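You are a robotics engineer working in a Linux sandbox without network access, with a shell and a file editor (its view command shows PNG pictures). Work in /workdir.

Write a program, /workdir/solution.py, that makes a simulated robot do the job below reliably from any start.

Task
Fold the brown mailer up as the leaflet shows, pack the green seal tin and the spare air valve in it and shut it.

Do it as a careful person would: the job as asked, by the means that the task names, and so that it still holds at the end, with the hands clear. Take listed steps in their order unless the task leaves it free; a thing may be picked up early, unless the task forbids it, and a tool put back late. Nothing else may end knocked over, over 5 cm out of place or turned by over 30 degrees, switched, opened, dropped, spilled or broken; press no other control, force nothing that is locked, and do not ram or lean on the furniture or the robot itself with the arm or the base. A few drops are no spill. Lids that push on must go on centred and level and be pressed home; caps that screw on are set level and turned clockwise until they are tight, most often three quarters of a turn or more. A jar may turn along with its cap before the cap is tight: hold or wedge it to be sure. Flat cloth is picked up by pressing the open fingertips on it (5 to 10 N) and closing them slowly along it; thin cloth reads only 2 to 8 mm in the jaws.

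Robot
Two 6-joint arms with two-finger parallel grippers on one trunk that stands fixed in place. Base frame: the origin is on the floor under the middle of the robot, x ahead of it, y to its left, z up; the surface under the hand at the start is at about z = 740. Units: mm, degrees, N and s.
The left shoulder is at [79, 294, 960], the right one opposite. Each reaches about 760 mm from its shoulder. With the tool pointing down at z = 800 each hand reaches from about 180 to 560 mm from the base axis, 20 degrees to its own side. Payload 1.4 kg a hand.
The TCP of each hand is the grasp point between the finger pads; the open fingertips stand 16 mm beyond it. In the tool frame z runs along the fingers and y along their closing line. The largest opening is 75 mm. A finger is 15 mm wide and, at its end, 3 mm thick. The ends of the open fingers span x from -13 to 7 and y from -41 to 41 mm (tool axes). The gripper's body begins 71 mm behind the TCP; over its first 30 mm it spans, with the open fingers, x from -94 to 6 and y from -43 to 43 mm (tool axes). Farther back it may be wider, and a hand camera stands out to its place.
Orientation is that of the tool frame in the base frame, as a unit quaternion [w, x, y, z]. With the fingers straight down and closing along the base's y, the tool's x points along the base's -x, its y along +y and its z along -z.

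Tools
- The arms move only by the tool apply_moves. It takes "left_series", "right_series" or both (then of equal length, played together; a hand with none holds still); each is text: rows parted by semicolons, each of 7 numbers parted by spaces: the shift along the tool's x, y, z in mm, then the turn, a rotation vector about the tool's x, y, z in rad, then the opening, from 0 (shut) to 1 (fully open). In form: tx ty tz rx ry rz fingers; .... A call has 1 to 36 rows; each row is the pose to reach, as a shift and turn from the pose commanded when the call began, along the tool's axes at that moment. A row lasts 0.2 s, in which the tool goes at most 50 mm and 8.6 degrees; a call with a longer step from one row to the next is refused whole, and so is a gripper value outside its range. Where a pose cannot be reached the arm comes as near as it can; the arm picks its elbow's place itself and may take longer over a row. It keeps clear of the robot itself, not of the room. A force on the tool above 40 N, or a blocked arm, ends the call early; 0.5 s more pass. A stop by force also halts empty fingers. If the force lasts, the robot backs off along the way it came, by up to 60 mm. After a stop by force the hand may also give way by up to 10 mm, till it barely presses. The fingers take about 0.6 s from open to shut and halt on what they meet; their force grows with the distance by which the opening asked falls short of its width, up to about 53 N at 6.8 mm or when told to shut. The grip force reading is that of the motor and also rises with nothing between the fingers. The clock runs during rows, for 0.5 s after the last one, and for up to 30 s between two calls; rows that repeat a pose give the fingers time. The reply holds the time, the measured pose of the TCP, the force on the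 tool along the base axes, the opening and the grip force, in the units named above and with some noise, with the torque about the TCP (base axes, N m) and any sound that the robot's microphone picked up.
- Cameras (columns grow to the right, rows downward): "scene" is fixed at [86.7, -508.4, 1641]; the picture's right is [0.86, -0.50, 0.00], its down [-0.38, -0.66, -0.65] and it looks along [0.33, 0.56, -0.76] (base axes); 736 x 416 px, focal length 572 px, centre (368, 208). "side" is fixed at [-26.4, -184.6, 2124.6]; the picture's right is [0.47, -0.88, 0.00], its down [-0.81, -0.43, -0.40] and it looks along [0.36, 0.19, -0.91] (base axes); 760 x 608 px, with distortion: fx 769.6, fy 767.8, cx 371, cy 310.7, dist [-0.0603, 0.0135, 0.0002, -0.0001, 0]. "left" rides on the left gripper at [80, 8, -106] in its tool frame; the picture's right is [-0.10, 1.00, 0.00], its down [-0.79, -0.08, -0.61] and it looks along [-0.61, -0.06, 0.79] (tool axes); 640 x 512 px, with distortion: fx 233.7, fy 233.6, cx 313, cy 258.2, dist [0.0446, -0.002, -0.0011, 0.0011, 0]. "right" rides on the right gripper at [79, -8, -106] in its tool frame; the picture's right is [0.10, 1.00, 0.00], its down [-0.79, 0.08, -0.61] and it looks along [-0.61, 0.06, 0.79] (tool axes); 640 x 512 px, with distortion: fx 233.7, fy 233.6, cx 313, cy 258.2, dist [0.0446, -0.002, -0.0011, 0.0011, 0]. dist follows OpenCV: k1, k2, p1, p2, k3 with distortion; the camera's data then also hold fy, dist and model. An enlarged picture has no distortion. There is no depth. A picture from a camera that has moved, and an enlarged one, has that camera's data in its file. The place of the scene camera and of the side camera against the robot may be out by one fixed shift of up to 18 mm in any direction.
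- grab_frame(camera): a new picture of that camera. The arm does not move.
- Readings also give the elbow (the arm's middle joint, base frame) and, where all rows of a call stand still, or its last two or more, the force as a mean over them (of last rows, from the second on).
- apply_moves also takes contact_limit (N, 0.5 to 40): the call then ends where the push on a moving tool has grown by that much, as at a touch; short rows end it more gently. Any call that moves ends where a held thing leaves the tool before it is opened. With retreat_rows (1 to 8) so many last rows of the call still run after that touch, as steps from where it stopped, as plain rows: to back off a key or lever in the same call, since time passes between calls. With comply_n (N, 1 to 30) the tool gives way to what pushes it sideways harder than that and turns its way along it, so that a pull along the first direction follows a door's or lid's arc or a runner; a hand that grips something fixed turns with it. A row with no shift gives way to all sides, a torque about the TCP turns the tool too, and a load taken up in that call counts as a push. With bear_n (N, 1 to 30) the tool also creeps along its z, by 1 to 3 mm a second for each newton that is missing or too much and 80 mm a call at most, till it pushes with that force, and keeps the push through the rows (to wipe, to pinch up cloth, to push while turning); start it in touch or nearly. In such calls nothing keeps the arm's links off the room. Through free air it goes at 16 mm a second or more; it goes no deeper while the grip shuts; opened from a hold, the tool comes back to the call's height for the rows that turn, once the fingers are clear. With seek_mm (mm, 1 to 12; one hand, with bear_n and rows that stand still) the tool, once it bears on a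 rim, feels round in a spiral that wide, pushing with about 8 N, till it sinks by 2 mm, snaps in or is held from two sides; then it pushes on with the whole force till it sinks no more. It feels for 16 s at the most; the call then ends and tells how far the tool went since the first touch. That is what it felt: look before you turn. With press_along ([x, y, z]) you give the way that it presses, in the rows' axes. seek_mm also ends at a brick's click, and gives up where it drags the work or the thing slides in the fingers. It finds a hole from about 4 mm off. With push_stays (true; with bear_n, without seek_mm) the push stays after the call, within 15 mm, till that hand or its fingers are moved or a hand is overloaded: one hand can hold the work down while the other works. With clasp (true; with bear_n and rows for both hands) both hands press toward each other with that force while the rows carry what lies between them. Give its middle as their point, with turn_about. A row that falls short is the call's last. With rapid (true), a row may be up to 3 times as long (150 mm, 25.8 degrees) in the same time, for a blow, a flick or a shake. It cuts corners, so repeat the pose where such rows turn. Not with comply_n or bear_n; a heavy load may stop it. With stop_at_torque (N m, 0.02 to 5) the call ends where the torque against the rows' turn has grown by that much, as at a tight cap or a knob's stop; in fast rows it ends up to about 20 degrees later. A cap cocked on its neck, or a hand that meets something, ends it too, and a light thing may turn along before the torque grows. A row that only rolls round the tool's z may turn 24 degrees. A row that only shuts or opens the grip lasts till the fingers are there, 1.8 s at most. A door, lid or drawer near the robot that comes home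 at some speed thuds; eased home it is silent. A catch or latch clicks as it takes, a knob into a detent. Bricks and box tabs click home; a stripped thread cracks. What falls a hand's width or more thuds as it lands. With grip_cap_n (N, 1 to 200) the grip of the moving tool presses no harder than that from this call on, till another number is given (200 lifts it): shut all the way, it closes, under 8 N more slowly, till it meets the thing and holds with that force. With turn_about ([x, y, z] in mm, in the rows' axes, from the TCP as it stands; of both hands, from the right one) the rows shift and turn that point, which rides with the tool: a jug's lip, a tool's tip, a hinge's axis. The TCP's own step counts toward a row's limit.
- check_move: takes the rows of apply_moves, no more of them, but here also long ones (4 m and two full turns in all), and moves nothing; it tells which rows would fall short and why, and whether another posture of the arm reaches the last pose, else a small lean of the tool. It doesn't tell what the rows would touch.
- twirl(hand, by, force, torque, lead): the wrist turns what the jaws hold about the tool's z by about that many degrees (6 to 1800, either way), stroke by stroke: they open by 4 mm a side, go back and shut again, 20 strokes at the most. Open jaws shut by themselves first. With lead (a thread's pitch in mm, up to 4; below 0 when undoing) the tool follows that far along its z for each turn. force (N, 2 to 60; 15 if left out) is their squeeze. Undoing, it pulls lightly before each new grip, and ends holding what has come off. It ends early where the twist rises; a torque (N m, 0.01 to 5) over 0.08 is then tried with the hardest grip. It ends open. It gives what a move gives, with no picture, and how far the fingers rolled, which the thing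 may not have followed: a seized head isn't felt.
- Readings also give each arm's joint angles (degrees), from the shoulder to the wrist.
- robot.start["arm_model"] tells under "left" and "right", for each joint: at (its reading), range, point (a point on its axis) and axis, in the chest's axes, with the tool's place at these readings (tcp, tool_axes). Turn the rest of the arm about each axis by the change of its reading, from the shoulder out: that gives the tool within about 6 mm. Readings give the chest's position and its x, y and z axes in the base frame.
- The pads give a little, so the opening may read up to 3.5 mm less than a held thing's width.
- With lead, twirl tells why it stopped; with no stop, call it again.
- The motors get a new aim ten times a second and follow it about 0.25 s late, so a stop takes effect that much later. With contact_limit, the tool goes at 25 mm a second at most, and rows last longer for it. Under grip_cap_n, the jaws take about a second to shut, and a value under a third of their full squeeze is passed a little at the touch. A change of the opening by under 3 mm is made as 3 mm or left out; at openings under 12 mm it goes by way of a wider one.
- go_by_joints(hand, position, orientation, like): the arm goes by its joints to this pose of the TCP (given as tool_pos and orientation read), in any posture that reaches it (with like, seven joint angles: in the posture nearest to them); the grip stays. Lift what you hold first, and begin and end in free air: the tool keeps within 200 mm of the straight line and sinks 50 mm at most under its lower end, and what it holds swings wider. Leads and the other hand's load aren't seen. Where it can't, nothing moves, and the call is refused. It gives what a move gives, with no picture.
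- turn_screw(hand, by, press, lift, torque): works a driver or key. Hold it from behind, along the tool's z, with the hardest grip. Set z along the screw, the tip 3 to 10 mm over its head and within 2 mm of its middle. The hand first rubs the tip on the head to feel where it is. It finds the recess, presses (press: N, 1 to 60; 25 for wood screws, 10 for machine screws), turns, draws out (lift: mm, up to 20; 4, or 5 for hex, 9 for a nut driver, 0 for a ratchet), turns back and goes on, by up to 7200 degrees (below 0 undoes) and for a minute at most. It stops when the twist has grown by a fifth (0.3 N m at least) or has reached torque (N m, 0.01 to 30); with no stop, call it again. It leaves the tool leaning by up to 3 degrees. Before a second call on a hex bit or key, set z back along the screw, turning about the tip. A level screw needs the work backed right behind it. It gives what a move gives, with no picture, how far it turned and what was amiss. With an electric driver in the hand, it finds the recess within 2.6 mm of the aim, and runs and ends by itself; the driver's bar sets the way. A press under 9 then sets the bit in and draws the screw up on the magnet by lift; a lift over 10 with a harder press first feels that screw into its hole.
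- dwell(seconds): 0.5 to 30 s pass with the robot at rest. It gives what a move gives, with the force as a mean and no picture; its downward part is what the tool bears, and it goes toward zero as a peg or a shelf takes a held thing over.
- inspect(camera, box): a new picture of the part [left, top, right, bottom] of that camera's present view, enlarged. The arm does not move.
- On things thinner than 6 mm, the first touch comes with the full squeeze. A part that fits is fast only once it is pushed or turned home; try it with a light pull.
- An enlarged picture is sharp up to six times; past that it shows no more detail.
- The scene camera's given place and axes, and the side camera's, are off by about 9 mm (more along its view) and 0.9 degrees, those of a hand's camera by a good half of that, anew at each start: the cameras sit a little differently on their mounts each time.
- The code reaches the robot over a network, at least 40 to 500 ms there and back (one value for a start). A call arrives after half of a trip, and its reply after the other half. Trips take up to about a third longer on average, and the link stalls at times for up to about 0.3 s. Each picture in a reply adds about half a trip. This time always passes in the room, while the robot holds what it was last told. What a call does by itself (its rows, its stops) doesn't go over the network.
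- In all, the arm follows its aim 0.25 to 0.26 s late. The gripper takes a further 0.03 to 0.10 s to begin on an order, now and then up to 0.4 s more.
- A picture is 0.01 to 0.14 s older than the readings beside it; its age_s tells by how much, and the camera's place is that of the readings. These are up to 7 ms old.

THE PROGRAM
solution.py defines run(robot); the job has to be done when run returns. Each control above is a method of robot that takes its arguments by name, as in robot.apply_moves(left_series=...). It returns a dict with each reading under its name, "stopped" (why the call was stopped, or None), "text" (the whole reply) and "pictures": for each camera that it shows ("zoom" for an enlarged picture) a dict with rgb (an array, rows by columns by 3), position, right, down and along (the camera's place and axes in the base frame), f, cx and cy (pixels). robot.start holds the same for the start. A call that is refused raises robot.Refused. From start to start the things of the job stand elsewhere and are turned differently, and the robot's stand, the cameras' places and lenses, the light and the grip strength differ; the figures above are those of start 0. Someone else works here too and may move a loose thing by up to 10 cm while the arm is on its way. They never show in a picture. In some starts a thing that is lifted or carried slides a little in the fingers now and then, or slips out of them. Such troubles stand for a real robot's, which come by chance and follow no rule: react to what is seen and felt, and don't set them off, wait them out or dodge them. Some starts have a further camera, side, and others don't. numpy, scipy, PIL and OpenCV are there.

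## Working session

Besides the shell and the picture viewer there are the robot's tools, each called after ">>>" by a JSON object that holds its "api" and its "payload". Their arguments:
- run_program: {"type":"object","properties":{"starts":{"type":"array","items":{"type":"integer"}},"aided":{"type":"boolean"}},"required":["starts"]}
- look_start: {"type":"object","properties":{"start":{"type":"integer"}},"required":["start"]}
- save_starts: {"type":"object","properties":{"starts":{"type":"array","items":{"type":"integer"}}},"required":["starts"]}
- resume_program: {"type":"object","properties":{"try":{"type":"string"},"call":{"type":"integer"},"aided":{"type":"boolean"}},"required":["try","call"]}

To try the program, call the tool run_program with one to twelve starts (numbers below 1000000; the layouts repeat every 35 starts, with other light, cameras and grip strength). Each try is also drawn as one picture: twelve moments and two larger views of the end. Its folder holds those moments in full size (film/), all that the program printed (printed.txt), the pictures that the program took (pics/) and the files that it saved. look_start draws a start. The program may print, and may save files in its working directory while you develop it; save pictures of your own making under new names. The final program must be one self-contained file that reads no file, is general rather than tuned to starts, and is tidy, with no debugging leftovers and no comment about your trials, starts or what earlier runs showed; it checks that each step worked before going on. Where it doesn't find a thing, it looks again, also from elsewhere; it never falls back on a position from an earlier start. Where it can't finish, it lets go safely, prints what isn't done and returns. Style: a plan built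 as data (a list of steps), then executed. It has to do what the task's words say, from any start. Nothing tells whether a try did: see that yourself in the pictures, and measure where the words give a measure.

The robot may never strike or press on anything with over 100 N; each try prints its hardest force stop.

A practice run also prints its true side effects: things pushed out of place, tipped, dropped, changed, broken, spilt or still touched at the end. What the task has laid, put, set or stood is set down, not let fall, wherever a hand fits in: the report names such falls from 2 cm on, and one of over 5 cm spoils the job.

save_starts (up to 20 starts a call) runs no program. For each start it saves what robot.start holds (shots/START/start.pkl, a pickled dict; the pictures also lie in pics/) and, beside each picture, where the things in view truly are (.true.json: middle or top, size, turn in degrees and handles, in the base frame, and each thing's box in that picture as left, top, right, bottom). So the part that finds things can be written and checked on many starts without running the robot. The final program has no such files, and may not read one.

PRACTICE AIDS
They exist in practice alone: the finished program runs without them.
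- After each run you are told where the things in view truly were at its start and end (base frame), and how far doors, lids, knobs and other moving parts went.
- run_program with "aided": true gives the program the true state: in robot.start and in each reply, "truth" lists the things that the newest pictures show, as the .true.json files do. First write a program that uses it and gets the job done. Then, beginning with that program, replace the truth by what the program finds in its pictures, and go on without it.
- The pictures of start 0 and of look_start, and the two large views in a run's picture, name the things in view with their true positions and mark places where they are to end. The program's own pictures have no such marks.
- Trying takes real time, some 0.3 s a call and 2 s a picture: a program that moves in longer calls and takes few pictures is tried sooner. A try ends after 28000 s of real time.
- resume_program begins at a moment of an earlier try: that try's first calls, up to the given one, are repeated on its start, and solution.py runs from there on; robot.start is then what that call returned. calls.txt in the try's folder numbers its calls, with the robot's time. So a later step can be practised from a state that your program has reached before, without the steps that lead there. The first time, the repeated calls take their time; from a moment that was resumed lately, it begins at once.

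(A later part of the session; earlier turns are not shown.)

```bash
cd /workdir; sed -n 1,380p lib/h_job.py
```

```text
# ---------------------------------------------------------------- the steps
# Each starts with free hands or with the hold that the step before has left, and raises Failed if its check fails.

CARRIER = {TIN: LEFT, VALVE: RIGHT}
GRIP_WIDTH = {TIN: (47, 56), VALVE: (19, 36)}
FULL_GRIP = 200
# Rows of the flap's angle, the fingers' outward lean, their opening and, if given, their push.
SIDE_RAISING = (30, 52, 0), (50, 52, 10), (70, 50, 25), (88, 48, 40)
SIDE_ROLLING = (20, 46, 40), (45, 42, 42), (70, 32, 44), (95, 24, 44), (112, 20, 42), (135, 14, 35, 2), (160, 6, 22, 1)


class Job:
    def __init__(self, robot):
        self.body = Body(robot)
        self.eyes = Eyes(self.body)
        self.move = self.body.move
        self.mailer = self.holder = self.room = None
        self.stations, self.seen, self.locked = {}, {}, []
        self.floor = 0.0

    # ---- looking

    def watch(self, *hands):
        """Brings these hands to where they overlook the mailer."""
        away = {hand: pose for hand in hands for pose in [lookout(hand, self.mailer)]
                if np.linalg.norm(pose.tip - self.body.pose(hand).tip) > 30 or self.body.gap(hand) < 70}
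        if away:
            self.move(away, step=40, swing=True)

    def locate(self, *loose):
        """Corrects the mailer's place and creases from both hands' pictures."""
        self.follow()
        fitted = fit_mailer([self.eyes.look(hand) for hand in HANDS], self.mailer, loose)
        require(fitted.misfit < 0.12, "the mailer does not look as it should")
        self.mailer.place, self.mailer.angles = fitted.place, fitted.angles
        if self.holder:
            self.attach(self.holder[0])

    def find_blank(self):
        """Finds the flat blank wherever it lies, first from the lookouts, then with the scene camera too."""
        self.watch(*HANDS)
        views = [self.eyes.look(hand) for hand in HANDS]
        for more in ([], ["scene"]):
            maps = [view.from_above(BOARD, 1.0 * view.card - view.table)[0] for view in views + [*map(self.eyes.grab, more)]]
            blank, share = match_blank(sum(maps), np.arange(0, 360, 4))
            if share > 0.9:
                self.mailer.place = blank.place
                return self.locate()
        raise Failed("the blank is not in view")

    def survey(self):
        """Finds table and blank, and calibrates both arms and their cameras on the blank."""
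        body, eyes = self.body, self.eyes
        eyes.sightings = []
        for hand in HANDS:
            body.arms[hand].calibration = np.zeros(len(CALIBRATION_SPREAD))
            body.jump(hand, pointing(vec(320, -220 * SIDE[hand], TABLE + 200), 180, 5))
        self.move({hand: body.aimed(hand).moved(gap=75) for hand in HANDS}, hold=2)
        views = [eyes.look(hand) for hand in HANDS] + [eyes.grab("scene")]
        edge = find_table(views)
        evidence = sum(view.from_above(BOARD, 1.0 * view.card - view.table)[0] for view in views)
        self.mailer, share = match_blank(evidence, np.arange(0, 360, 4))
        require(share > 0.6, "the blank is not in view")
        self.watch(*HANDS)
        for hand in HANDS:
            mounted = False
            for pose in calibration_tour(hand, *self.mailer.place[:2]):
                self.move({hand: pose}, step=40, swing=True, hold=1)
                view = eyes.look(hand)
                mounted = mounted or eyes.find_mount(hand, view)
                eyes.sight_blank(hand, view, self.mailer)
            self.watch(hand)
        for hand in HANDS:
            view = eyes.look(hand)
            eyes.sight_blank(hand, view, self.mailer)
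            misses = [miss for miss, sighting in zip(eyes.miss, eyes.sightings) if sighting[0] == hand]
            require(sum(miss < 3 for miss in misses) >= max(6, len(misses) - 1), "the pictures of the blank disagree")
            views.append(view)
        for name in CARRIER:
            found = [each for each in (find_thing(view, name) for view in views) if each]
            self.seen[name] = min(found, key=lambda each: each[0])[1] if found else None
        self.plan_stations(edge)

    def plan_stations(self, edge):
        for y, height in ((240, 170), (330, 210)):
            self.move({LEFT: pointing(vec(365, y, TABLE + height), 180, 28, 75)}, step=40, swing=True)
            leaflet = find_leaflet(self.eyes.look(LEFT), edge)
            if leaflet:
                self.room = Room(self.body.arms, edge, *leaflet)
                self.stations = {name: self.room.station(name) for name in STATIONS}
                return
        raise Failed("the leaflet is not in view")

    # ---- holding the mailer

    def attach(self, hand):
        pose = self.body.pose(hand)
        self.holder = hand, self.mailer.local(pose.tip), self.mailer.axes.T @ pose.R

    def follow(self):
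        """Takes the mailer's place from the hand that holds it."""
        if self.holder:
            (hand, tip, axes), m = self.holder, self.mailer
            pose = self.body.pose(hand)
            m.place[2] = wrap(heading(pose.R[:, 1]) - heading(axes[:, 1]))
            m.place[:2] = (pose.tip - m.axes @ tip)[:2]

    def stands_at(self, station):
        off = self.mailer.place - self.stations[station]
        return np.linalg.norm(off[:2]) < 20 and abs(wrap(off[2])) < 5

    def carry(self, station, lift=20):
        """Sets the held mailer down where the next step can reach it, and leans on it a little."""
        self.follow()
        (hand, tip, axes), start = self.holder, self.mailer.place
        way = self.stations[station] - start
        way[2] = wrap(way[2])

        def at(part, height, press=0):
            m = Mailer(start + part * way)
            return Pose(m.point(tip) + height * UP, m.axes @ axes, push=(0, 0, -press))

        parts = 0, 0.25, 0.5, 0.75, 1
        self.watch(OTHER[hand])
        self.move({hand: [at(part, lift) for part in parts] + [at(1, 7), at(1, 0, 9)],
                   OTHER[hand]: [lookout(OTHER[hand], Mailer(start + part * way)) for part in parts]}, step=20)
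        require(self.body.gap(hand) > 1, "the mailer has slipped")
        self.locate()

    def bring(self, station):
        """Moves the box by its front wall, unless it stands well where it is."""
        self.watch(*HANDS)
        self.locate()
        if not self.stands_at(station) and self.room.spare(station, self.mailer.place).min() < 25:
            self.hold_front(RIGHT)
            self.carry(station, 10)
            self.release_front(88)
            self.watch(RIGHT)
            self.locate()

    def hold_front(self, hand):
        if self.holder and self.holder[0] == hand:
            return
        self.release_front()
        m = self.mailer
        self.watch(*HANDS)
        self.locate("front", "back")
        angle = min(m.angles["front"], 90)
        self.move({hand: front_grip(m, hand, angle, 50, up=100)}, step=35, swing=True)
        self.move({hand: front_grip(m, hand, angle, 50)}, step=15)
        self.body.settle(hand)
        self.move({hand: front_grip(m, hand, angle, 0)}, hold=2, grip_cap_n=FULL_GRIP)
        require(1 < self.body.gap(hand) < 5, "the front wall is not in the jaws")
        self.move({hand: front_grip(m, hand, 90, press=9)}, step=10)
        m.angles["front"] = 90
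        self.attach(hand)
        self.locate()

    def release_front(self, angle=80):
        if self.holder:
            self.follow()
            (hand, _, _), m, self.holder = self.holder, self.mailer, None
            lean = about(m.axes[:, 0], 90 - angle)
            pose = self.body.pose(hand).turned(m.point(FRONT_CREASE), lean)
            m.angles["front"] = angle
            self.move({hand: pose}, step=10)
            self.move({hand: pose.moved(gap=36)}, hold=1)
            self.move({hand: [pose.moved(lean @ UP * 40), pose.moved(lean @ m.axes @ (0, -25, 70))]}, step=25)

    def hold_side(self, hand, near=False):
        """Takes hold of a locked side wall."""
        if self.holder and self.holder[0] == hand:
            return
        m = self.mailer
        if not near:
            self.watch(*HANDS)
            self.locate()
            self.move({hand: side_grip(m, hand, 100, 30, y=-56)}, step=30, swing=True)
        self.move({hand: side_grip(m, hand, 36, 30)}, step=12, grip_cap_n=FULL_GRIP)
        self.body.settle(hand)
        self.move({hand: side_grip(m, hand, 36)}, hold=3, grip_cap_n=25)
        require(5 < self.body.gap(hand) < 14, "the side wall is not in the jaws")
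        self.move({hand: side_grip(m, hand, 36, press=6)}, step=5)
        self.attach(hand)

    def release_side(self, hand):
        self.follow()
        self.holder, pose = None, self.body.pose(hand)
        self.move({hand: [pose, pose.moved(gap=30)]}, step=10, hold=2, grip_cap_n=FULL_GRIP)
        self.move({hand: pose.moved(self.mailer.axes @ (0, -42, 75))}, step=20)

    def let_go(self):
        """Opens both hands and draws them back along their fingers."""
        hands, self.holder = sorted(HANDS, key=lambda hand: self.body.arms[hand].push[2], reverse=True), None
        for hand in hands:
            self.body.resync(hand)
            pose = self.body.pose(hand)
            if pose.tip[2] < TABLE + 230:
                self.move({hand: pose.moved(gap=min(75, self.body.gap(hand) + 20))}, hold=2, grip_cap_n=FULL_GRIP)
                self.move({hand: pose.moved(25 * UP - 55 * pose.R[:, 2])}, step=15)

    # ---- the loose things

    def find(self, name):
        """Looks for a thing from above: where it was last seen, then all over its side of the table."""
        hand = CARRIER[name]
        spots = [(self.room.edge + x, -SIDE[hand] * y) for y in (330, 480, 150) for x in (130, 300)]
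        for spot in ([] if self.seen[name] is None else [self.seen[name]]) + spots:
            for _ in range(3):
                toward = heading(self.body.arms[hand].shoulder[:2] - spot)
                poses = [pointing(vec(*spot, TABLE + 110) + level(toward) * (2 * lean - 30), toward, lean, 75)
                         for lean in (5, 10, 0, 15, -5, -10, *range(20, 75, 5))]
                pose = max(poses, key=lambda each: min(self.room.clearance(hand, each), 30))
                self.move({hand: pose}, step=40, swing=True)
                found = find_thing(self.eyes.look(hand), name)
                if not found:
                    break
                close, spot = np.linalg.norm(found[1] - spot) < 50, found[1]
                if close:
                    self.seen[name] = spot
                    return found[1:]
        raise Failed(f"the {name} is not in view")

    def best_grasp(self, name, centre, yaw, leans):
        """The camera's heading and the lean with which the thing can be taken; None if it is out of reach."""
        def spare(grasp):
            return min(self.room.clearance(CARRIER[name], pointing(vec(*centre, TABLE + height), *grasp)) for height in (9, 70))

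        cameras = np.arange(90, 271, 15) if name == TIN else (yaw, yaw + 180)
        grasp = max(((camera, lean) for camera in cameras for lean in leans),
                    key=lambda each: min(spare(each), 35) - abs(each[1] - PACKING_LEAN) / 10 - 2 * cos(each[0]))
        return grasp if spare(grasp) > 12 else None

    def pull_nearer(self, name, centre):
        hand = CARRIER[name]
        way = self.body.arms[hand].shoulder[:2] - centre
        require(np.linalg.norm(way) > 450, f"the {name} is out of reach")
        toward, goal = heading(way), centre + 150 * unit(self.parking(name) - centre)

        def at(place, height, press=0):
            return pointing(vec(*place, TABLE + height), toward, 48, 0, (0, 0, -press))

        self.move({hand: at(centre, 60)}, step=30, swing=True)
        self.body.settle(hand)
        self.move({hand: [at(centre, 24), at(centre, 22, 5), at(goal, 22, 5), at(goal, 24), at(goal, 90)]}, step=10)
        self.seen[name] = goal

    def pick(self, name, leans):
        """Takes a thing off the table; gives the lean of the grasp."""
        hand = CARRIER[name]
        for _ in range(5):
            centre, yaw = self.find(name)
            grasp = self.best_grasp(name, centre, yaw, leans)
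            if grasp is None:
                self.pull_nearer(name, centre)
                continue

            def at(height, gap=None):
                return pointing(vec(*centre, TABLE + height) + 6 * level(grasp[0]), *grasp, gap)

            self.move({hand: at(60, 75)}, step=30, swing=True, grip_cap_n=FULL_GRIP)
            self.body.settle(hand)
            found = find_thing(self.eyes.look(hand), name)
            if found and np.linalg.norm(found[1] - centre) < 15 and (name == TIN or abs(sin(found[2] - yaw)) < 0.25):
                centre = found[1]
                self.move({hand: at(28)}, step=15)
                self.body.settle(hand)
                self.move({hand: at(8)}, step=8)
                self.move({hand: at(8, 0)}, hold=3, grip_cap_n=25)
                self.require_held(name)
                self.move({hand: at(40)}, step=15)
                return grasp[1]
        raise Failed(f"the {name} can't be taken")

    def require_held(self, name):
        low, high = GRIP_WIDTH[name]
        require(low < self.body.gap(CARRIER[name]) < high, f"the {name} is not in the jaws")

    def set_down(self, name, pose):
        """Lowers the held thing from a little above this pose till it stands, and opens."""
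        hand = CARRIER[name]
        self.require_held(name)
        self.move({hand: [pose.moved(3 * UP), pose.moved(push=(0, 0, -1.5))]}, step=8, hold=1)
        self.move({hand: pose.moved(gap=self.body.gap(hand) + 9)}, hold=2, grip_cap_n=FULL_GRIP)

    def lane(self):
        """The limits to the right and left of what the mailer and the low hands sweep over."""
        y = {name: place[1] for name, place in self.stations.items()}
        return (min(y["left ears"] - 270, y["right side"] - 380, y["blank"] - 340, self.pivot()[1] - BLANK_RADIUS - 50),
                max(y["right side"] + 270, y["left side"] + 370))

    def in_the_way(self, place):
        """Whether the mailer would meet a thing here while it is slid, turned and folded."""
        m, (right, left) = self.mailer, self.lane()
        rim, way = m.outline()[0][:, :2], (self.pivot() - m.point(BLANK_MIDDLE))[:2]
        return right < place[1] < left or min(np.linalg.norm(rim + part * way - place, axis=1).min() for part in np.linspace(0, 1, 8)) < 50

    def parking(self, name, lean=PACKING_LEAN):
        """A free place beside the lane from which the thing can be packed."""
        hand = CARRIER[name]
        spots = [vec(max(self.room.edge + 70, x), self.lane()[hand == LEFT] - SIDE[hand] * y) for y in range(25, 200, 25) for x in (390, 355, 320)]

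        def merit(spot):
            spare = min(self.room.clearance(hand, pointing(vec(*spot, TABLE + height), 180, each))
                        for height in (8, 60) for each in (lean, PACKING_LEAN))
            return min(spare, 35) - 100 * self.in_the_way(spot + (0, 15 * SIDE[hand]))

        return max(spots, key=merit)

    def clear(self, name):
        """Puts a thing aside, unless it lies out of the way and within reach."""
        hand = CARRIER[name]
        centre, yaw = self.find(name)
        if self.in_the_way(centre) or self.best_grasp(name, centre, yaw, [PACKING_LEAN]) is None:
            lean = self.pick(name, range(-14, 50, 10))
            spot = self.parking(name, lean)
            pose = pointing(vec(*spot, TABLE + 8) + 6 * level(180), 180, lean)
            self.move({hand: pose.moved(32 * UP)}, step=20)
            self.set_down(name, pose)
            self.move({hand: pose.moved(70 * UP)}, step=20)
            self.seen[name] = spot
            require(not self.in_the_way(self.find(name)[0]), f"the {name} is still in the way")
        self.watch(hand)

    def pack(self, name, x):
        hand, m = CARRIER[name], self.mailer
        self.bring("wings")
        self.pick(name, [PACKING_LEAN])

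        def at(y, height):
            return packer(m, hand, x, y, height)

        aside = 130 * unit((self.body.pose(hand).tip - at(-30, 0).tip) * (1, 1, 0))
        self.move({hand: [at(-30, 40).moved(1.15 * aside), at(-30, 90).moved(aside), at(-30, 92)]}, step=20)
        self.require_held(name)
        self.locate()
        self.move({hand: at(-12, 88)}, step=10)
        self.body.settle(hand)
        self.set_down(name, at(-11, 11))
        self.move({hand: [at(-12, 50), at(-45, 120)]}, step=15)

    # ---- folding

    def pivot(self):
        """Where the blank's middle can lie while it turns clear of the leaflet."""
        middle = Mailer(self.stations["blank"]).point(BLANK_MIDDLE)
        while self.room.leaflet_gap(middle[None])[0] < BLANK_RADIUS + 15:
            middle[1] -= 10
        return middle

    def slider(self, hand, start, end):
        """The most upright fingers that reach both ends of a stroke; None if none do."""
        toward = heading(self.body.arms[hand].shoulder - (start + end) / 2)
        for lean in (0, 4, 8, 12, 16):
            axes = frame(-level(toward) * sin(lean) - UP * cos(lean), level(180 + 10 * SIDE[hand]))
            if all(self.room.clearance(hand, Pose(point + height * UP, axes)) > 10 for point in (start, end) for height in (0, 30)):
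                return axes

    def stroke_blank(self, shift, angle):
        """Presses both fingertips on the blank and slides it; where only one reaches, that one draws it along."""
        middle, parts = self.mailer.point(BLANK_MIDDLE), np.linspace(0, 1, 9)
        tracks = {hand: [middle + part * shift + 95 * level((part - 0.5) * angle - 90 * SIDE[hand]) for part in parts] for hand in HANDS}
        axes = {hand: self.slider(hand, track[0], track[-1]) for hand, track in tracks.items()}
        if any(each is None for each in axes.values()):
            track = [middle + 80 * unit(shift) + part * shift for part in parts]
            hand = LEFT if track[4][1] > 0 else RIGHT
            tracks, axes = {hand: track}, {hand: self.slider(hand, track[0], track[-1])}
            require(axes[hand] is not None, "the blank is out of reach")

        def at(hand, point, height, push=(0, 0, 0)):
            return Pose(point + height * UP, axes[hand], 0, push=push)

        self.move({hand: at(hand, track[0], 30) for hand, track in tracks.items()}, step=35, swing=True)
        self.move({hand: [at(hand, track[0], 12), at(hand, track[0], 4, -8 * UP)]
                   + [at(hand, b, 4, 6 * unit(b - a) - 8 * UP) for a, b in zip(track, track[1:])] + [at(hand, track[-1], 4, -4 * UP)]
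                   for hand, track in tracks.items()}, step=7)
        self.move({hand: at(hand, track[-1], 35) for hand, track in tracks.items()}, step=15)

    def turn_blank(self):
        """Slides and turns the blank till it lies before the robot with its lid to the right."""
```

```bash
cd /workdir; sed -n 380,721p lib/h_job.py; cat lib/i_plan.py
```

```text
        """Slides and turns the blank till it lies before the robot with its lid to the right."""
        m, goal, share = self.mailer, Mailer(self.stations["blank"]), 0.55
        self.find_blank()
        for _ in range(14):
            rest = wrap(goal.place[2] - m.place[2])
            shift = (self.pivot() if abs(rest) > 25 else goal.point(BLANK_MIDDLE)) - m.point(BLANK_MIDDLE)
            if np.linalg.norm(shift) < 20 and abs(rest) < 6:
                return
            if shift[1] < -60:
                shift[0] = min(shift[0], 0)
            distance, yaw = np.linalg.norm(shift), m.place[2]
            angle = np.clip(rest / share, -66, 66) if distance < 60 else 0
            self.stroke_blank(shift * min(1.2, 130 / distance), angle)
            self.find_blank()
            if abs(angle) > 15:
                share = np.clip(wrap(m.place[2] - yaw) / angle, 0.25, 0.9)
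        raise Failed("the blank does not follow the fingers")

    def raise_back(self):
        """Pins the back wall and turns the rest of the blank up about its crease."""
        m, body = self.mailer, self.body
        m.tipped = True
        self.watch(*HANDS)
        self.locate("back")
        self.move({LEFT: lifter(m, -119, 60 + 165 * sin(m.angles["back"])), RIGHT: back_pin(m, 50)}, step=40, swing=True)
        self.move({RIGHT: [back_pin(m, 14), back_pin(m, 3, 4)]}, step=6)
        self.move({RIGHT: back_pin(m, 3, 16)}, step=3)
        for pitch in (-3, 2, -7) * 4:
            self.locate("back")
            if m.angles["back"] < 2.5:
                self.pry_front_edge(pitch)
            elif self.scoop_front_edge():
                break
        else:
            raise Failed("the blank's front edge does not come up")

        def sweep(angle, force=3):
            return lifter_on_arc(m, angle, np.interp(angle, (90, 135), (85, 66)),
                                 np.interp(angle, (60, 90, 135), (52, 35, 8)), along=force, lean=15)

        self.move({LEFT: [lifter_on_arc(m, 45, 105, 55, along=2, lean=15), lifter_on_arc(m, 65, 88, 52, along=2, lean=15)]}, step=12)
        self.move({LEFT: [sweep(angle) for angle in np.linspace(90, 133, 4)]}, step=15)
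        body.wait(10)
        self.move({LEFT: [sweep(angle, 0) for angle in np.linspace(130, 70, 4)] + [lifter(m, -100, 120, 20)]}, step=20)
        self.move({LEFT: lifter(m, -180, 150, 10), RIGHT: [back_pin(m, 25), back_pin(m, 130, y=150, lean=25)]}, step=25)
        m.angles["back"] = 82
        self.watch(*HANDS)
        self.locate("back")
        require(m.angles["back"] > 55, "the base does not stay up")

    def pry_front_edge(self, pitch):
        """Lifts the front edge by the fingertip's friction, so that it stays a little off the table."""
        m = self.mailer
        self.move({LEFT: [lifter(m, -121, 10, pitch), lifter(m, -121, -2, pitch, press=2)]}, step=6)
        floor = m.local(self.body.pose(LEFT).tip)[2]
        self.move({LEFT: [lifter(m, -113, floor - 2, pitch, 3, 4), lifter(m, -113, floor - 3, pitch, 8, 6)]}, step=3)
        self.move({LEFT: lifter_on_arc(m, 2, pitch=pitch, radial=8, floor=floor)}, step=3)
        self.move({LEFT: [lifter_on_arc(m, angle, pitch=pitch + more, radial=force, floor=floor)
                          for angle, more, force in ((10, 6, 8), (20, 17, 7.5), (32, 29, 7))]}, step=6)
        self.move({LEFT: [lifter_on_arc(m, 16, pitch=10, radial=4, floor=floor), lifter_on_arc(m, 12, 182, floor=floor)]}, step=12)
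        self.floor = floor

    def scoop_front_edge(self):
        m, floor = self.mailer, self.floor
        self.move({LEFT: [lifter(m, -121, 8), lifter(m, -119, floor + 1.5)]}, step=8)
        self.move({LEFT: [lifter(m, -110, floor + 1.5, 0, 4), lifter_on_arc(m, 6, 163, 10, 4, floor=floor),
                          lifter_on_arc(m, 14, 156, 30, 3, floor=floor)]}, step=5)
        self.move({LEFT: lifter_on_arc(m, 28, 135, 48, along=2, lean=10, floor=floor)}, step=12)
        m.angles["back"] = 25
        self.locate("back")
        if m.angles["back"] < 18:
            self.move({LEFT: lifter_on_arc(m, 20, 190, 10)}, step=15)
        return m.angles["back"] >= 18

    def raise_front(self):
        """Takes the front wall, brings the base down under it and creases it."""
        m, hand = self.mailer, RIGHT
        self.watch(*HANDS)
        self.locate("back")

        def grip(angle, tipped=0, **more):
            return front_grip(m, hand, angle, x=42, lean=24, tipped=tipped, **more)

        tipped = m.angles["back"]
        self.move({hand: grip(tipped, tipped, gap=50, up=100)}, step=25, swing=True)
        self.move({hand: grip(tipped, tipped, gap=50)}, step=20)
        self.body.settle(hand)
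        self.move({hand: grip(tipped, tipped, gap=0)}, hold=3, grip_cap_n=FULL_GRIP)
        require(1 < self.body.gap(hand) < 5, "the front wall is not in the jaws")
        self.move({hand: [grip(90 - 4 * part, tipped * part) for part in np.linspace(1, 0, 7)[1:]]}, step=15)
        m.tipped = False
        self.move({hand: [grip(angle, press=4) for angle in (100, 112, 124, 138)]}, step=10)
        self.body.wait(8)
        self.move({hand: [grip(angle, press=2) for angle in (120, 100)] + [grip(90, press=6)]}, step=15)
        m.angles.update(front=90, back=60)
        self.locate("back")
        self.attach(hand)
        self.carry("left ears", 30)

    def fold_ears(self, hand, station):
        m = self.mailer
        self.hold_front(OTHER[hand])
        if not self.stands_at(station):
            self.carry(station)

        def front(angle, radius=37, height=36, force=0):
            return ear_pusher(m, hand, -1, angle, np.interp(angle, (0, 90), (12, 0)), 0, radius, height, force)

        def back_from_behind(angle):
            forward = np.interp(angle, (0, 60), (10, 25))
            return ear_pusher(m, hand, 1, angle, forward, -95, 22 + 6 * sin(angle), 22 + 10 * sin(angle), 3.5)

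        def back(angle, radius=31, force=0):
            return ear_pusher(m, hand, 1, angle, np.interp(angle, (20, 90), (38, 21)), 9, radius, 28, force)

        self.move({hand: front(-25, height=90)}, step=35, swing=True)
        self.move({hand: [front(-25)] + [front(angle, force=2) for angle in range(0, 141, 20)]}, step=12)
        self.body.wait(4)
        self.move({hand: [front(120), front(90), front(55), front(55, 70, 70)]}, step=20)
        m.angles[hand + " front ear"] = 80
        self.follow()
        self.move({hand: [leaning(m, hand, (x, y, 22), 48, 10, -90) for x, y in ((185, 20), (170, 92), (112, 92))]}, step=20)
        self.move({hand: [back_from_behind(angle) for angle in range(0, 91, 18)]}, step=12)
        self.follow()
        self.move({hand: [leaning(m, hand, (165, 15, 40), 48, 30, -95), leaning(m, hand, (150, 48, 30), 48, 38, 5)]
                   + [back(angle, force=2.5) for angle in range(25, 146, 20)]}, step=12)
        self.body.wait(3)
        self.move({hand: [back(120, 37), back(90, 37), leaning(m, hand, (150, 10, 60), 48, 25, 10)]}, step=20)
        m.angles.update({hand + " back ear": 80, "back": 72})
        self.watch(hand)
        self.locate("back", hand + " front ear", hand + " back ear")
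        require(min(m.angles[hand + " front ear"], m.angles[hand + " back ear"]) > 55, "an ear stands out")

    def lift_side(self, hand, station):
        """Lifts the box off the table to get under a side flap, and creases the flap so that it stays half up."""
        m, other = self.mailer, OTHER[hand]
        tilt = 0 if self.locked else 10
        (self.hold_side if self.locked else self.hold_front)(other)
        if not self.stands_at(station):
            self.carry(station)
        held = self.body.aimed(other).turned(m.point(FRONT_CREASE), about(m.axes[:, 0], tilt), push=(0, 0, -6))
        self.move({hand: straddle(m, hand, 250, 70, 52), other: held.moved(45 * UP)}, step=30, swing=True)
        self.move({hand: straddle(m, hand, 240, 12, 52)}, step=15)
        self.body.settle(hand)
        self.move({hand: straddle(m, hand, 200, 12, 52)}, step=10)
        self.move({hand: side_raiser(m, hand, 13, 52, 0, 1), other: held.moved(9 * UP)}, step=7)
        self.move({hand: side_raiser(m, hand, 18, 52, 0, 1), other: held}, step=3)
        self.move({hand: [side_raiser(m, hand, *row) for row in SIDE_RAISING]}, step=10)
        self.body.wait(2)
        self.move({hand: [side_raiser(m, hand, 60, 52, 10, 0), side_raiser(m, hand, 35, 52, 0, 0), straddle(m, hand, 255, 70, 52)]}, step=15)
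        self.move({hand: straddle(m, hand, 250, 160, 45, y=-35)}, step=30)
        m.angles.update({hand + " outer": 42, hand + " top": 1, hand + " inner": 1})
        if not self.locked:
            self.release_front(84)
        self.watch(*{hand, other} - {self.holder and self.holder[0]})
        self.locate(hand + " outer")
        require(m.angles[hand + " outer"] > 25, "the side flap does not stay up")

    def roll_side(self, hand):
        """Pushes the outer wall upright and rolls the inner wall over the ears and down."""
        m = self.mailer
        if m.angles[hand + " inner"] < 30:
            start = m.angles[hand + " outer"] - 16
            self.move({hand: straddle(m, hand, 250, 160, 45, y=-35)}, step=35, swing=True)
            self.move({hand: [straddle(m, hand, 255, 65, 52), side_raiser(m, hand, start, 52, 0, 0)]}, step=18)
            self.move({hand: [side_raiser(m, hand, *row) for row in SIDE_RAISING if row[0] > start]}, step=10)
            self.move({hand: [side_roller(m, hand, *row) for row in SIDE_ROLLING[:4]]}, step=7)
        else:
            self.move({hand: straddle(m, hand, 130, 105, 48, 70)}, step=30, swing=True)
            self.move({hand: [straddle(m, hand, x, height, 48, 70) for x, height in ((105, 80), (70, 78), (52, 86))]
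                       + [side_roller(m, hand, *SIDE_ROLLING[3])]}, step=8)
        m.angles.update({hand + " outer": 89, hand + " top": 70, hand + " inner": 30, hand + " front ear": 89, hand + " back ear": 89})
        self.locate()
        self.move({hand: [side_roller(m, hand, *row) for row in SIDE_ROLLING[4:]]}, step=4)

    def click_side(self, hand):
        """Squeezes the inner wall against the outer one and strokes it down till its tab clicks."""
        m, clicks = self.mailer, self.body.clicks

        def grip(height, gap=0, press=0):
            return side_grip(m, hand, height, gap, press, 26, -6)

        self.move({hand: grip(28, 22)}, step=4)
        for squeeze in (12, 18, 25):
            self.move({hand: grip(28)}, step=3, hold=3, grip_cap_n=FULL_GRIP)
            self.move({hand: grip(28)}, step=3, hold=3, grip_cap_n=squeeze)
            for height, press in ((26, 10), (24, 18)):
                if self.body.clicks == clicks:
                    self.move({hand: grip(height, press=press)}, step=2, hold=1)
            if self.body.clicks > clicks:
                self.move({hand: grip(30, 30)}, step=5, hold=2, grip_cap_n=FULL_GRIP)
                m.angles.update({hand + " outer": 90, hand + " top": 85, hand + " inner": 95, "front": 88, "back": 90})
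                self.locked.append(hand)
                return
            self.move({hand: grip(28, 20)}, step=3, hold=2, grip_cap_n=FULL_GRIP)
        self.move({hand: [side_roller(m, hand, *row[:3], 0) for row in SIDE_ROLLING[:2:-1]]
                   + [straddle(m, hand, 70, 90, 45, 70), straddle(m, hand, 130, 115, 48, 70)]}, step=7)
        m.angles.update({hand + " outer": 55, hand + " top": 45, hand + " inner": 65})
        raise Failed("the side wall's tab has not clicked")

    def erect_back(self, hand):
        """Holds the back wall upright by pressing on its ear."""
        m = self.mailer
        for _ in range(3):
            back = m.angles["back"]
            self.move({hand: ear_rail(m, hand, back, (25, -15, 40))}, step=30, swing=True)
            self.move({hand: ear_rail(m, hand, back, (0, 0, 10))}, step=15)
            self.body.settle(hand)
            self.move({hand: [ear_rail(m, hand, back, push=(0, 0, -7))]
                       + [ear_rail(m, hand, angle, push=(0, -2, -12)) for angle in np.linspace(back, 91, 4)]
                       + [ear_rail(m, hand, 91, push=(0, 0, -13))]}, step=3, hold=1)
            m.angles["back"] = 88
            self.locate("back")
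            if m.angles["back"] > 85:
                return
            self.move({hand: self.body.pose(hand).moved(25 * UP)}, step=10)
            self.locate("back")
        raise Failed("the back wall does not stand upright")

    def lock_first_side(self, hand):
        m, other = self.mailer, OTHER[hand]
        if hand not in self.locked:
            self.watch(*HANDS)
            self.locate("back", hand + " outer")
            self.erect_back(other)
            self.roll_side(hand)
            self.click_side(hand)
            self.hold_side(hand, near=True)
            self.move({other: [ear_rail(m, other, 90, shift) for shift in ((0, -5, 12), (40, -30, 45))]}, step=12)
        self.watch(other)
        self.locate()

    def lock_second_side(self, hand):
        other = OTHER[hand]
        self.hold_side(other)
        if hand not in self.locked:
            self.watch(hand)
            self.locate(hand + " outer")
            self.roll_side(hand)
            self.click_side(hand)
            self.move({hand: self.body.aimed(hand).moved(self.mailer.axes @ (0, -42, 75))}, step=20)
        self.carry("wings")
        self.release_side(other)

    def hold_lid(self, hand):
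        """Pinches lid and flap together at their crease, and leans on the box through them."""
        m = self.mailer
        self.bring("wings")
        self.locate("lid")
        self.move({hand: lid_grip(m, hand, 0, 50, 100, 45, 36)}, step=30, swing=True)
        self.move({hand: lid_grip(m, hand, 0, -8, 55, 35, 36)}, step=15)
        self.body.settle(hand)
        self.move({hand: lid_grip(m, hand, 0, -8, 55, 35, 0)}, hold=3, grip_cap_n=FULL_GRIP)
        require(1 < self.body.gap(hand) < 5, "the lid is not in the jaws")
        self.move({hand: lid_grip(m, hand, 0, -8, 55, 35, press=7)}, step=5)
        self.attach(hand)

    def fold_wing(self, hand):
        m, other = self.mailer, OTHER[hand]
        self.hold_lid(other)
        self.move({hand: wing_pusher(m, hand, 0, 90, 20)}, step=30, swing=True)
        self.follow()
        self.move({hand: wing_pusher(m, hand, 0, behind=20)}, step=15)
        self.move({hand: [wing_pusher(m, hand, angle, force=3) for angle in range(0, 161, 20)]}, step=10)
        self.body.wait(5)
        self.move({hand: [wing_pusher(m, hand, angle) for angle in (130, 100, 70)] + [wing_pusher(m, hand, 50, 80)]}, step=15)
        self.follow()
        self.holder = None
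        self.move({other: lid_grip(m, other, 0, -8, 55, 35)}, step=5)
        self.move({other: lid_grip(m, other, 0, -8, 55, 35, 30)}, hold=2)
        self.move({other: [lid_grip(m, other, 0, 50, 100, 45), lid_grip(m, other, 0, 40, 170, 45)]}, step=25)
        m.angles[hand + " wing"] = 90
        self.watch(*HANDS)
        self.locate(hand + " wing")
        require(m.angles[hand + " wing"] > 84, "the wing springs back too far")

    def fold_flap(self, hand):
        m = self.mailer
        self.bring("flap")
        self.locate("lid", "flap")

        def grip(angle, gap=None, press=0, up=24, x=30):
            return lid_grip(m, hand, angle, up, x, 30, gap, press)

        start = max(m.angles["flap"], 0)
        self.move({hand: grip(start, 36, up=65, x=70)}, step=30, swing=True)
        self.move({hand: grip(start, 36)}, step=15)
        self.body.settle(hand)
        self.move({hand: grip(start, 0)}, hold=3, grip_cap_n=FULL_GRIP)
        require(1 < self.body.gap(hand) < 5, "the flap is not in the jaws")
        self.move({hand: [grip(angle, press=8) for angle in np.linspace(start, 80, 5)]}, step=10)
        self.body.wait(3)
        self.move({hand: [grip(65, press=4), grip(50, press=2)]}, step=10)
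        self.move({hand: grip(50, 24)}, hold=2)
        self.move({hand: grip(50, up=80, x=62)}, step=20)
        m.angles["flap"] = 46
        self.watch(hand)
        self.locate("lid", "flap")
        require(m.angles["flap"] > 30, "the flap springs back too far")

    def tuck_flap(self, hand):
        """Wedges lid and flap in the jaws, and swings them down till the flap is behind the front wall."""
        m, body = self.mailer, self.body
        self.watch(*HANDS)
        self.locate("lid", "flap")
        lid, flap = m.angles["lid"], m.angles["flap"]
        self.move({hand: roof_grip(m, hand, lid, flap, 44, above=25)}, step=25, swing=True)
        self.move({hand: roof_grip(m, hand, lid, flap, 44, above=4)}, step=10)
        body.settle(hand)
        self.move({hand: [roof_grip(m, hand, max(lid, row[0]), *row[1:], press=4)
                          for row in ((2, 68, 46), (4, 88, 48), (8, 105, 44), (14, 120))]}, step=6)
        self.move({hand: body.aimed(hand).moved(gap=body.gap(hand) - 4, push=(0, 0, -4))}, hold=2)
        m.angles.update(lid=26, flap=120)
        self.locate("lid", "flap")
        pose, hinge = body.pose(hand), m.point(LID_CREASE)
        self.move({hand: [pose.turned(hinge, about(m.axes[:, 0], angle - m.angles["lid"]), push=(0, 0, -3))
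                          for angle in np.linspace(m.angles["lid"], 72, 7)[1:]]}, step=6)
        self.move({hand: body.pose(hand).moved(gap=60)}, hold=2)
        self.move({hand: body.aimed(hand).moved(55 * UP)}, step=15)
        m.angles.update(lid=72, flap=102)
        self.watch(hand)
        self.locate("lid", "flap")
        require(m.angles["lid"] > 60 and m.angles["flap"] > 90, "the flap is not behind the front wall")

    def press_lid(self, hand):
        m = self.mailer
        self.watch(*HANDS)
        self.locate("lid")

        def at(height, press=0):
            return m.tool(hand, (0, -25, height), (-0.4, 0.2, -1), (1, -1, 0), 0, (0, 0, -press))

        self.move({hand: at(125)}, step=25, swing=True)
        self.move({hand: [at(68, 2), at(64, 5)]}, step=6, hold=2)
        self.move({hand: at(130)}, step=15)
        m.angles.update(lid=90, flap=89)
        self.watch(hand)
        self.body.wait(3)
        self.locate("lid")
        require(m.angles["lid"] > 86, "the lid does not stay shut")


# ---------------------------------------------------------------- the plan

@dataclass
class Step:
    name: str
    action: object
    arguments: tuple = ()
    tries: int = 3


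PLAN = [
    Step("find the blank and calibrate", Job.survey),
    Step("make room: the valve", Job.clear, (VALVE,), 5),
    Step("make room: the tin", Job.clear, (TIN,), 5),
    Step("turn the blank", Job.turn_blank),
    Step("raise the back wall", Job.raise_back),
    Step("raise the front wall", Job.raise_front),
    Step("fold the left ears in", Job.fold_ears, (LEFT, "left ears")),
    Step("fold the right ears in", Job.fold_ears, (RIGHT, "right side")),
    Step("raise the right side", Job.lift_side, (RIGHT, "right side")),
    Step("roll the right side in and lock it", Job.lock_first_side, (RIGHT,)),
    Step("raise the left side", Job.lift_side, (LEFT, "left side")),
    Step("roll the left side in and lock it", Job.lock_second_side, (LEFT,)),
    Step("pack the valve", Job.pack, (VALVE, 33), 5),
    Step("pack the tin", Job.pack, (TIN, 25), 5),
    Step("fold the right wing", Job.fold_wing, (RIGHT,)),
    Step("fold the left wing", Job.fold_wing, (LEFT,)),
    Step("fold the tuck flap", Job.fold_flap, (RIGHT,)),
    Step("tuck the flap in", Job.tuck_flap, (RIGHT,)),
    Step("press the lid home", Job.press_lid, (RIGHT,)),
]


def carry_out(step, job, refusal):
    for _ in range(step.tries):
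        try:
            step.action(job, *step.arguments)
            return True
        except (Failed, refusal) as trouble:
            print(f"{step.name}: {trouble}")
        try:
            job.let_go()
        except (Failed, refusal) as trouble:
            print(f"letting go: {trouble}")
    return False


def run(robot):
    job = Job(robot)
    for number, step in enumerate(PLAN):
        if not carry_out(step, job, robot.Refused):
            print("Not done:", "; ".join(rest.name for rest in PLAN[number:]))
            return
    print("The mailer is folded, packed and shut.")
```

```bash
cd /workdir; cat lib/dev.py lib/e_eyes.py mk.py x/tr.py ed.py sh.py
```

```text
# ---------------------------------------------------------------- development only
import pickle, base64, inspect, time, traceback
np.set_printoptions(precision=1, suppress=True, linewidth=200)
TN = {'front wall': 'front', 'back wall': 'back', 'tuck flap': 'flap', 'green seal tin': 'tin', 'spare air valve': 'valve'}
def short(n):
    n = n.replace('brown mailer ', '')
    return TN.get(n, n.replace(' wall top', ' top').replace(' lid wing', ' wing').replace(' wall', ''))
def abbr(n): return ''.join(w[0] for w in n.split()).upper() if ' ' in n else n
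class Spy:
    """wraps the robot: counts calls, keeps the truth, says when rows fall short"""
    def __init__(s, robot, calls=0):
        s.r = robot; s.start = robot.start; s.Refused = robot.Refused; s.truth = {}; s.when = {}; s.calls = calls; s.grabs = 0; s.clock = 0; s.keep(robot.start)
    def keep(s, r):
        for t in r.get('truth') or []: s.truth[short(t['name'])] = t; s.when[short(t['name'])] = s.calls
        s.clock = r.get('clock', s.clock)
        return r
    def __getattr__(s, name):
        def call(**kw):
            s.calls += 1; s.grabs += name == 'grab_frame'
            r = s.keep(getattr(s.r, name)(**kw))
            if r.get('stopped'): log('   STOP', caller(), r['stopped'][:110])
            if name == 'apply_moves' and 'short' in r['text']: log('   SHORT', caller(), [l for l in r['text'].split('\n') if 'short' in l][0][:160])
            for l in r.get('text', '').split('\n'):
                if 'heard' in l.lower(): log('   HEAR', caller(), l[:100])
            return r
        return call
    def fresh(s, n): return s.when.get(n, -99) >= s.calls - 2
    def angles(s): return {n: t['now'] for n, t in s.truth.items() if n in PANELS and s.fresh(n)}
    def place(s, tipped):
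        if tipped:
            t = s.truth['back']; yaw = heading(t['axis']); return vec(*(vec(*t['pivot']) - 51.5 * level(yaw + 90))[:2], yaw)
        t = s.truth['brown mailer']; return vec(*t['centre'][:2], t['yaw'])
SPY = None; LOG = []; RECORDS = []
def log(*a):
    LOG.append(f'{SPY.calls:4d} {SPY.clock:4.0f} ' + ' '.join(str(x) for x in a)); open('log.txt', 'w').write('\n'.join(LOG) + '\n')
def caller():
    f = inspect.currentframe().f_back
    while f:
        if isinstance(f.f_locals.get('self'), Job) and f.f_code.co_name not in ('locate', 'watch'): return f'{f.f_code.co_name}:{f.f_lineno}'
        f = f.f_back
_rows = Body.rows
def rows_checked(self, paths, step, swing):
    rows = _rows(self, paths, step, swing)
    for h, row in rows.items():
        Q = np.array([q for q, *_ in row]); sl = np.minimum(Q - JOINT_LOW, JOINT_HIGH - Q)
        if sl.min() < 0: log('   LIMIT', caller(), h, 'joint', sl.min(0).argmin() + 1, Q[sl.min(1).argmin()])
    return rows
Body.rows = rows_checked
_look = Eyes.look
def look_noted(self, hand):
    v = _look(self, hand); v.call, v.hand = SPY.grabs, hand; return v
Eyes.look = look_noted
_fit = fit_mailer
def fit_mailer(views, guess, loose, *more):
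    rec = dict(where=caller(), views=[(v.call, v.hand, v.place, v.q) for v in views], guess=flat(guess), loose=loose, more=more, holder=JOB.holder)
    import copy; rec = copy.deepcopy(rec); RECORDS.append(rec); t0 = time.process_time()
    if SPY.truth: rec.update(place=SPY.place(guess.tipped), angles=SPY.angles(), tilt=SPY.truth['brown mailer']['tilt'], z=SPY.truth['brown mailer']['centre'][2])
    pickle.dump(RECORDS, open('locates.pkl', 'wb'))
    try: m = _fit(views, guess, loose, *more)
    except Failed as e:
        if not (SPY.truth and CRUTCH): raise
        log('   FITFAIL', e); m = Mailer(guess.place, guess.angles, guess.tipped); m.misfit = 9
    if not SPY.truth:
        log(' loc', rec['where'], m.place, ' '.join(f'{abbr(n)}={m.angles[n]:.0f}' for n in loose), f'mis {m.misfit:.2f}'); return m
    d = m.place - rec['place']; d[2] = wrap(d[2]); A = rec['angles']
    bad = np.linalg.norm(d[:2]) > 14 or abs(d[2]) > 4 or any(abs(m.angles[n] - A[n]) > 8 for n in loose if n in A) or m.misfit > 0.12
    log(' loc', rec['where'], rec['place'].round().astype(int), 'err', d, ' '.join(f'{abbr(n)}={a:.0f}' + (f'({m.angles[n] - a:+.0f})' if n in loose or abs(m.angles[n] - a) > 8 else '') for n, a in A.items() if n in loose or abs(a) > 3),
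        f'tilt {rec["tilt"]}' if rec['tilt'] > 2 and not guess.tipped else '', f'mis {m.misfit:.2f} {time.process_time() - t0:.1f}s', 'BAD' if bad else '')
    if CRUTCH:
        m.angles.update({n: a for n, a in A.items() if abs(m.angles[n] - a) > 8})
    return m
_find = Job.find
def find_noted(self, name):
    r = _find(self, name)
    if name in SPY.truth: t = SPY.truth[name]; log(' find', name, t['centre'][:2], 'err', r[0] - t['centre'][:2], f"{wrap(2 * (r[1] - t['yaw'])) / 2:.0f}" if name == VALVE else '')
    else: log(' find', name, r[0], round(r[1]))
    return r
Job.find = find_noted
def flat(o):
    if isinstance(o, (Job, Body, Arm, Eyes, Mailer, Pose, Room)): return ('obj', type(o).__name__, {k: flat(v) for k, v in o.__dict__.items() if k not in ('robot', 'move') and not (k == 'arms' and isinstance(o, Room)) and not (k == 'body' and isinstance(o, Eyes))})
    if isinstance(o, dict): return {k: flat(v) for k, v in o.items() if k not in ('pictures', 'truth')}
    return o
def unflat(o):
    if isinstance(o, tuple) and len(o) == 3 and isinstance(o[0], str) and o[0] == 'obj':
        c = globals()[o[1]]; x = c.__new__(c); x.__dict__.update({k: unflat(v) for k, v in o[2].items()}); return x
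    if isinstance(o, dict): return {k: unflat(v) for k, v in o.items()}
    return o
def checkpoint(name):
    pickle.dump((SPY.calls, flat(JOB)), open(f'ck_{name}.pkl', 'wb'))
def begin(robot):
    global SPY, JOB
    if STATE:
        calls, state = pickle.loads(base64.b64decode(STATE)); SPY = Spy(robot, calls); JOB = unflat(state)
        for o, fresh in ((JOB, Job(SPY)),):
            for k, v in fresh.__dict__.items(): o.__dict__.setdefault(k, v)
            for h in HANDS:
                for k, v in fresh.body.arms[h].__dict__.items(): o.body.arms[h].__dict__.setdefault(k, v)
            for k, v in fresh.body.__dict__.items(): o.body.__dict__.setdefault(k, v)
        JOB.body.robot = SPY; JOB.eyes.body = JOB.body; JOB.move = JOB.body.move
        if JOB.room: JOB.room.arms = JOB.body.arms; JOB.stations = {n: JOB.room.station(n) for n in STATIONS}
    else:
        SPY = Spy(robot); JOB = Job(SPY)
    return JOB
TRACE = set()
_move = Body.move
def move_traced(self, paths, *a, **k):
    _move(self, paths, *a, **k); c = caller()
    if c and c.split(':')[0] in TRACE and inspect.currentframe().f_back.f_code.co_name != 'settle':
        if TRACE_PIC: SPY.grab_frame(camera=TRACE_PIC)
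        st(c, *TRACE_NAMES)
Body.move = move_traced; TRACE_PIC = None; TRACE_NAMES = ()
_print = print
def print(*a):
    _print(*a); log('PRINT', *a)
def run(robot):
    job = begin(robot)
    for number, step in list(enumerate(PLAN))[FIRST:LAST]:
        checkpoint(number); log(f'== {number} {step.name}')
        try: ok = carry_out(step, job, robot.Refused)
        except Exception: print(traceback.format_exc()[-700:]); return
        if not ok: print('NOT DONE', number, step.name); return
        if number == 0: log(' miss', job.eyes.miss, 'room', job.room.edge, job.room.corner, heading(job.room.leaflet_axes[:, 1]) - 90, [p.round().astype(int).tolist() for p in job.stations.values()], 'blank', job.mailer.place, SPY.place(False) if SPY.truth else '', job.seen, [SPY.truth.get('leaflet', {}).get(k) for k in ('centre', 'yaw')])
    checkpoint(min(LAST, len(PLAN))); print('DONE', f'{SPY.clock:.0f}s')
def st(tag, *names, pic=None):
    b, m = JOB.body, JOB.mailer
    if pic: SPY.grab_frame(camera=pic)
    F = lambda h: (vec(*b.reply[h + '_wrist_force']) @ m.axes).round().astype(int)
    log(f'   {tag}:', *[f"{h[0]} {m.local(b.pose(h).tip).round().astype(int)} F{F(h)} g{b.gap(h):.0f}" for h in HANDS], *[f"{abbr(n)}={SPY.truth[n]['now']:.0f}" for n in names if n in SPY.truth],
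        *([m.local(vec(*SPY.truth['brown mailer']['centre'])).round(), f"{wrap(SPY.truth['brown mailer']['yaw'] - m.place[2]):.0f} tilt {SPY.truth['brown mailer']['tilt']}"] if pic else []))
SIDEN = lambda h: (h + ' outer', h + ' top', h + ' inner', h + ' front ear', h + ' back ear', 'front', 'back')
# ---------------------------------------------------------------- the hands' cameras

class Eyes:
    """Takes pictures with the hands' cameras and calibrates the arms on the flat blank."""

    def __init__(self, body):
        self.body = body
        self.nominal = {}
        self.sightings = []

    def grab(self, camera):
        return View(self.body.robot.grab_frame(camera=camera)["pictures"][camera])

    def look(self, hand):
        """A picture whose camera stands where the calibration puts it, with the motor angles."""
        view, arm = self.grab(hand), self.body.arms[hand]
        place, axes = view.place
        if hand not in self.nominal:
            p, R = self.body.reading(hand)
            self.nominal[hand] = R.T @ (place - p), R.T @ axes
        R = axes @ self.nominal[hand][1].T
        view.q = arm.solve(place - R @ self.nominal[hand][0], R)
        view.place = self.camera(hand, view.q)
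        return view

    def camera(self, hand, q, calibration=None):
        arm = self.body.arms[hand]
        p, R = arm.true_pose(q, calibration)
        offset, axes = displaced(self.nominal[hand], arm.mount)
        return p + R @ offset, R @ axes

    def find_mount(self, hand, view):
        mount = fit_mount(view, self.nominal[hand], self.body.gap(hand))
        if mount is not None:
            self.body.arms[hand].mount = mount
            view.place = self.camera(hand, view.q)
        return mount is not None

    def sight_blank(self, hand, view, blank):
        """Adds one picture of the flat blank to the calibration, and corrects the blank's place."""
        evidence, = view.from_above(BOARD, 1.0 * view.card - view.table)
        apparent, share = match_blank(evidence, blank.place[2] + np.arange(-14, 15, 2))
        fit = fit_camera(view, apparent) if share > 0.2 else None
        if fit is not None:
            (p, R), information = fit
            spread = np.linalg.inv(information) + np.diag(vec(0.5, 0.5, 0.5, 0.15, 0.15, 0.15) ** 2)
            weight = np.linalg.cholesky(np.linalg.inv(spread)).T
            self.sightings.append((hand, view.q, apparent.local(p), apparent.axes.T @ R, weight))
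            self.calibrate(blank)

    def misses(self, x):
        """For each sighting, how far these calibrations and this place of the blank miss it, in its own spreads."""
        count, rows = len(CALIBRATION_SPREAD), []
        blank = Mailer(x[2 * count:])
        for hand, q, place, axes, weight in self.sightings:
            p, R = self.camera(hand, q, x[count * HANDS.index(hand):][:count])
            rows.append(weight @ np.r_[p - blank.point(place), np.degrees(rotvec(R @ (blank.axes @ axes).T))])
        return np.array(rows)

    def calibrate(self, blank):
        left, right = (self.body.arms[hand] for hand in HANDS)
        x = np.r_[left.calibration, right.calibration, blank.place]
        spread = 3 * np.r_[CALIBRATION_SPREAD, CALIBRATION_SPREAD, 50, 50, 20]
        x, _ = refine(lambda y: self.misses(y).ravel() / 3, x, np.r_[0 * x[:-3], blank.place], spread, 1.0)
        left.calibration, right.calibration, blank.place = np.split(x, [len(CALIBRATION_SPREAD), len(x) - 3])
        self.miss = np.sqrt((self.misses(x) ** 2).mean(1))


# usage: mk.py [final] [first=N last=N crutch=N ck=RUNNO extra=file]
import sys,base64,glob,pickle
o=dict(a.split('=') if '=' in a else (a,1) for a in sys.argv[1:])
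src=''.join(open(f).read() for f in sorted(glob.glob('/workdir/lib/[a-z]_*.py')))
if 'final' not in o:
    src+=open('/workdir/lib/dev.py').read()
    first=o.get('first','0'); state=None
    if 'ck' in o:
        f=glob.glob(f"/workdir/runs/{o['ck']}*/ck_{o.get('name',first)}.pkl")[0]; raw=open(f,'rb').read(); state=base64.b64encode(raw); print('resume',f.split('/')[-2],'call',pickle.loads(raw)[0])
    src+=f"FIRST,LAST,CRUTCH={first},{o.get('last',99)},{o.get('crutch',0)}\nSTATE={state!r}\n"
    if 'extra' in o: src+=open(o['extra']).read()
open('/workdir/solution.py','w').write(src); compile(src,'solution.py','exec')
TRACE={'roll_side','click_side'}; TRACE_PIC='left'; TRACE_NAMES=(*SIDEN(RIGHT)[:3],*SIDEN(LEFT)[:3],'front')
def sub(f,a,b,n=1):
    f={'A':'a_math','B':'b_arm','C':'c_view','D':'d_mailer','E':'e_eyes','F':'f_poses','G':'g_room','H':'h_job','I':'i_plan','V':'dev'}.get(f,f); f=f'/workdir/lib/{f}.py' if '.' not in f else f
    s=open(f).read(); assert s.count(a)>=1 and (n==0 or s.count(a)==n),(f,s.count(a),a); open(f,'w').write(s.replace(a,b))
# usage: sh.py run cols scale name1 name2 ...
import sys,cv2,glob
from sheet import sheet
run,cols,scale=sys.argv[1],int(sys.argv[2]),float(sys.argv[3]); ims=[]
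run=glob.glob(f'runs/{run}*')[0]
for n in sys.argv[4:]:
    f=sorted(glob.glob(f'{run}/pics/{n}*.png')+glob.glob(f'{run}/{n}*.png'))[0]; im=cv2.imread(f)[...,::-1].copy(); cv2.putText(im,n,(8,28),0,.9,(255,0,0),2); ims.append(im)
sheet(ims,cols,'v/s.png',scale)
```

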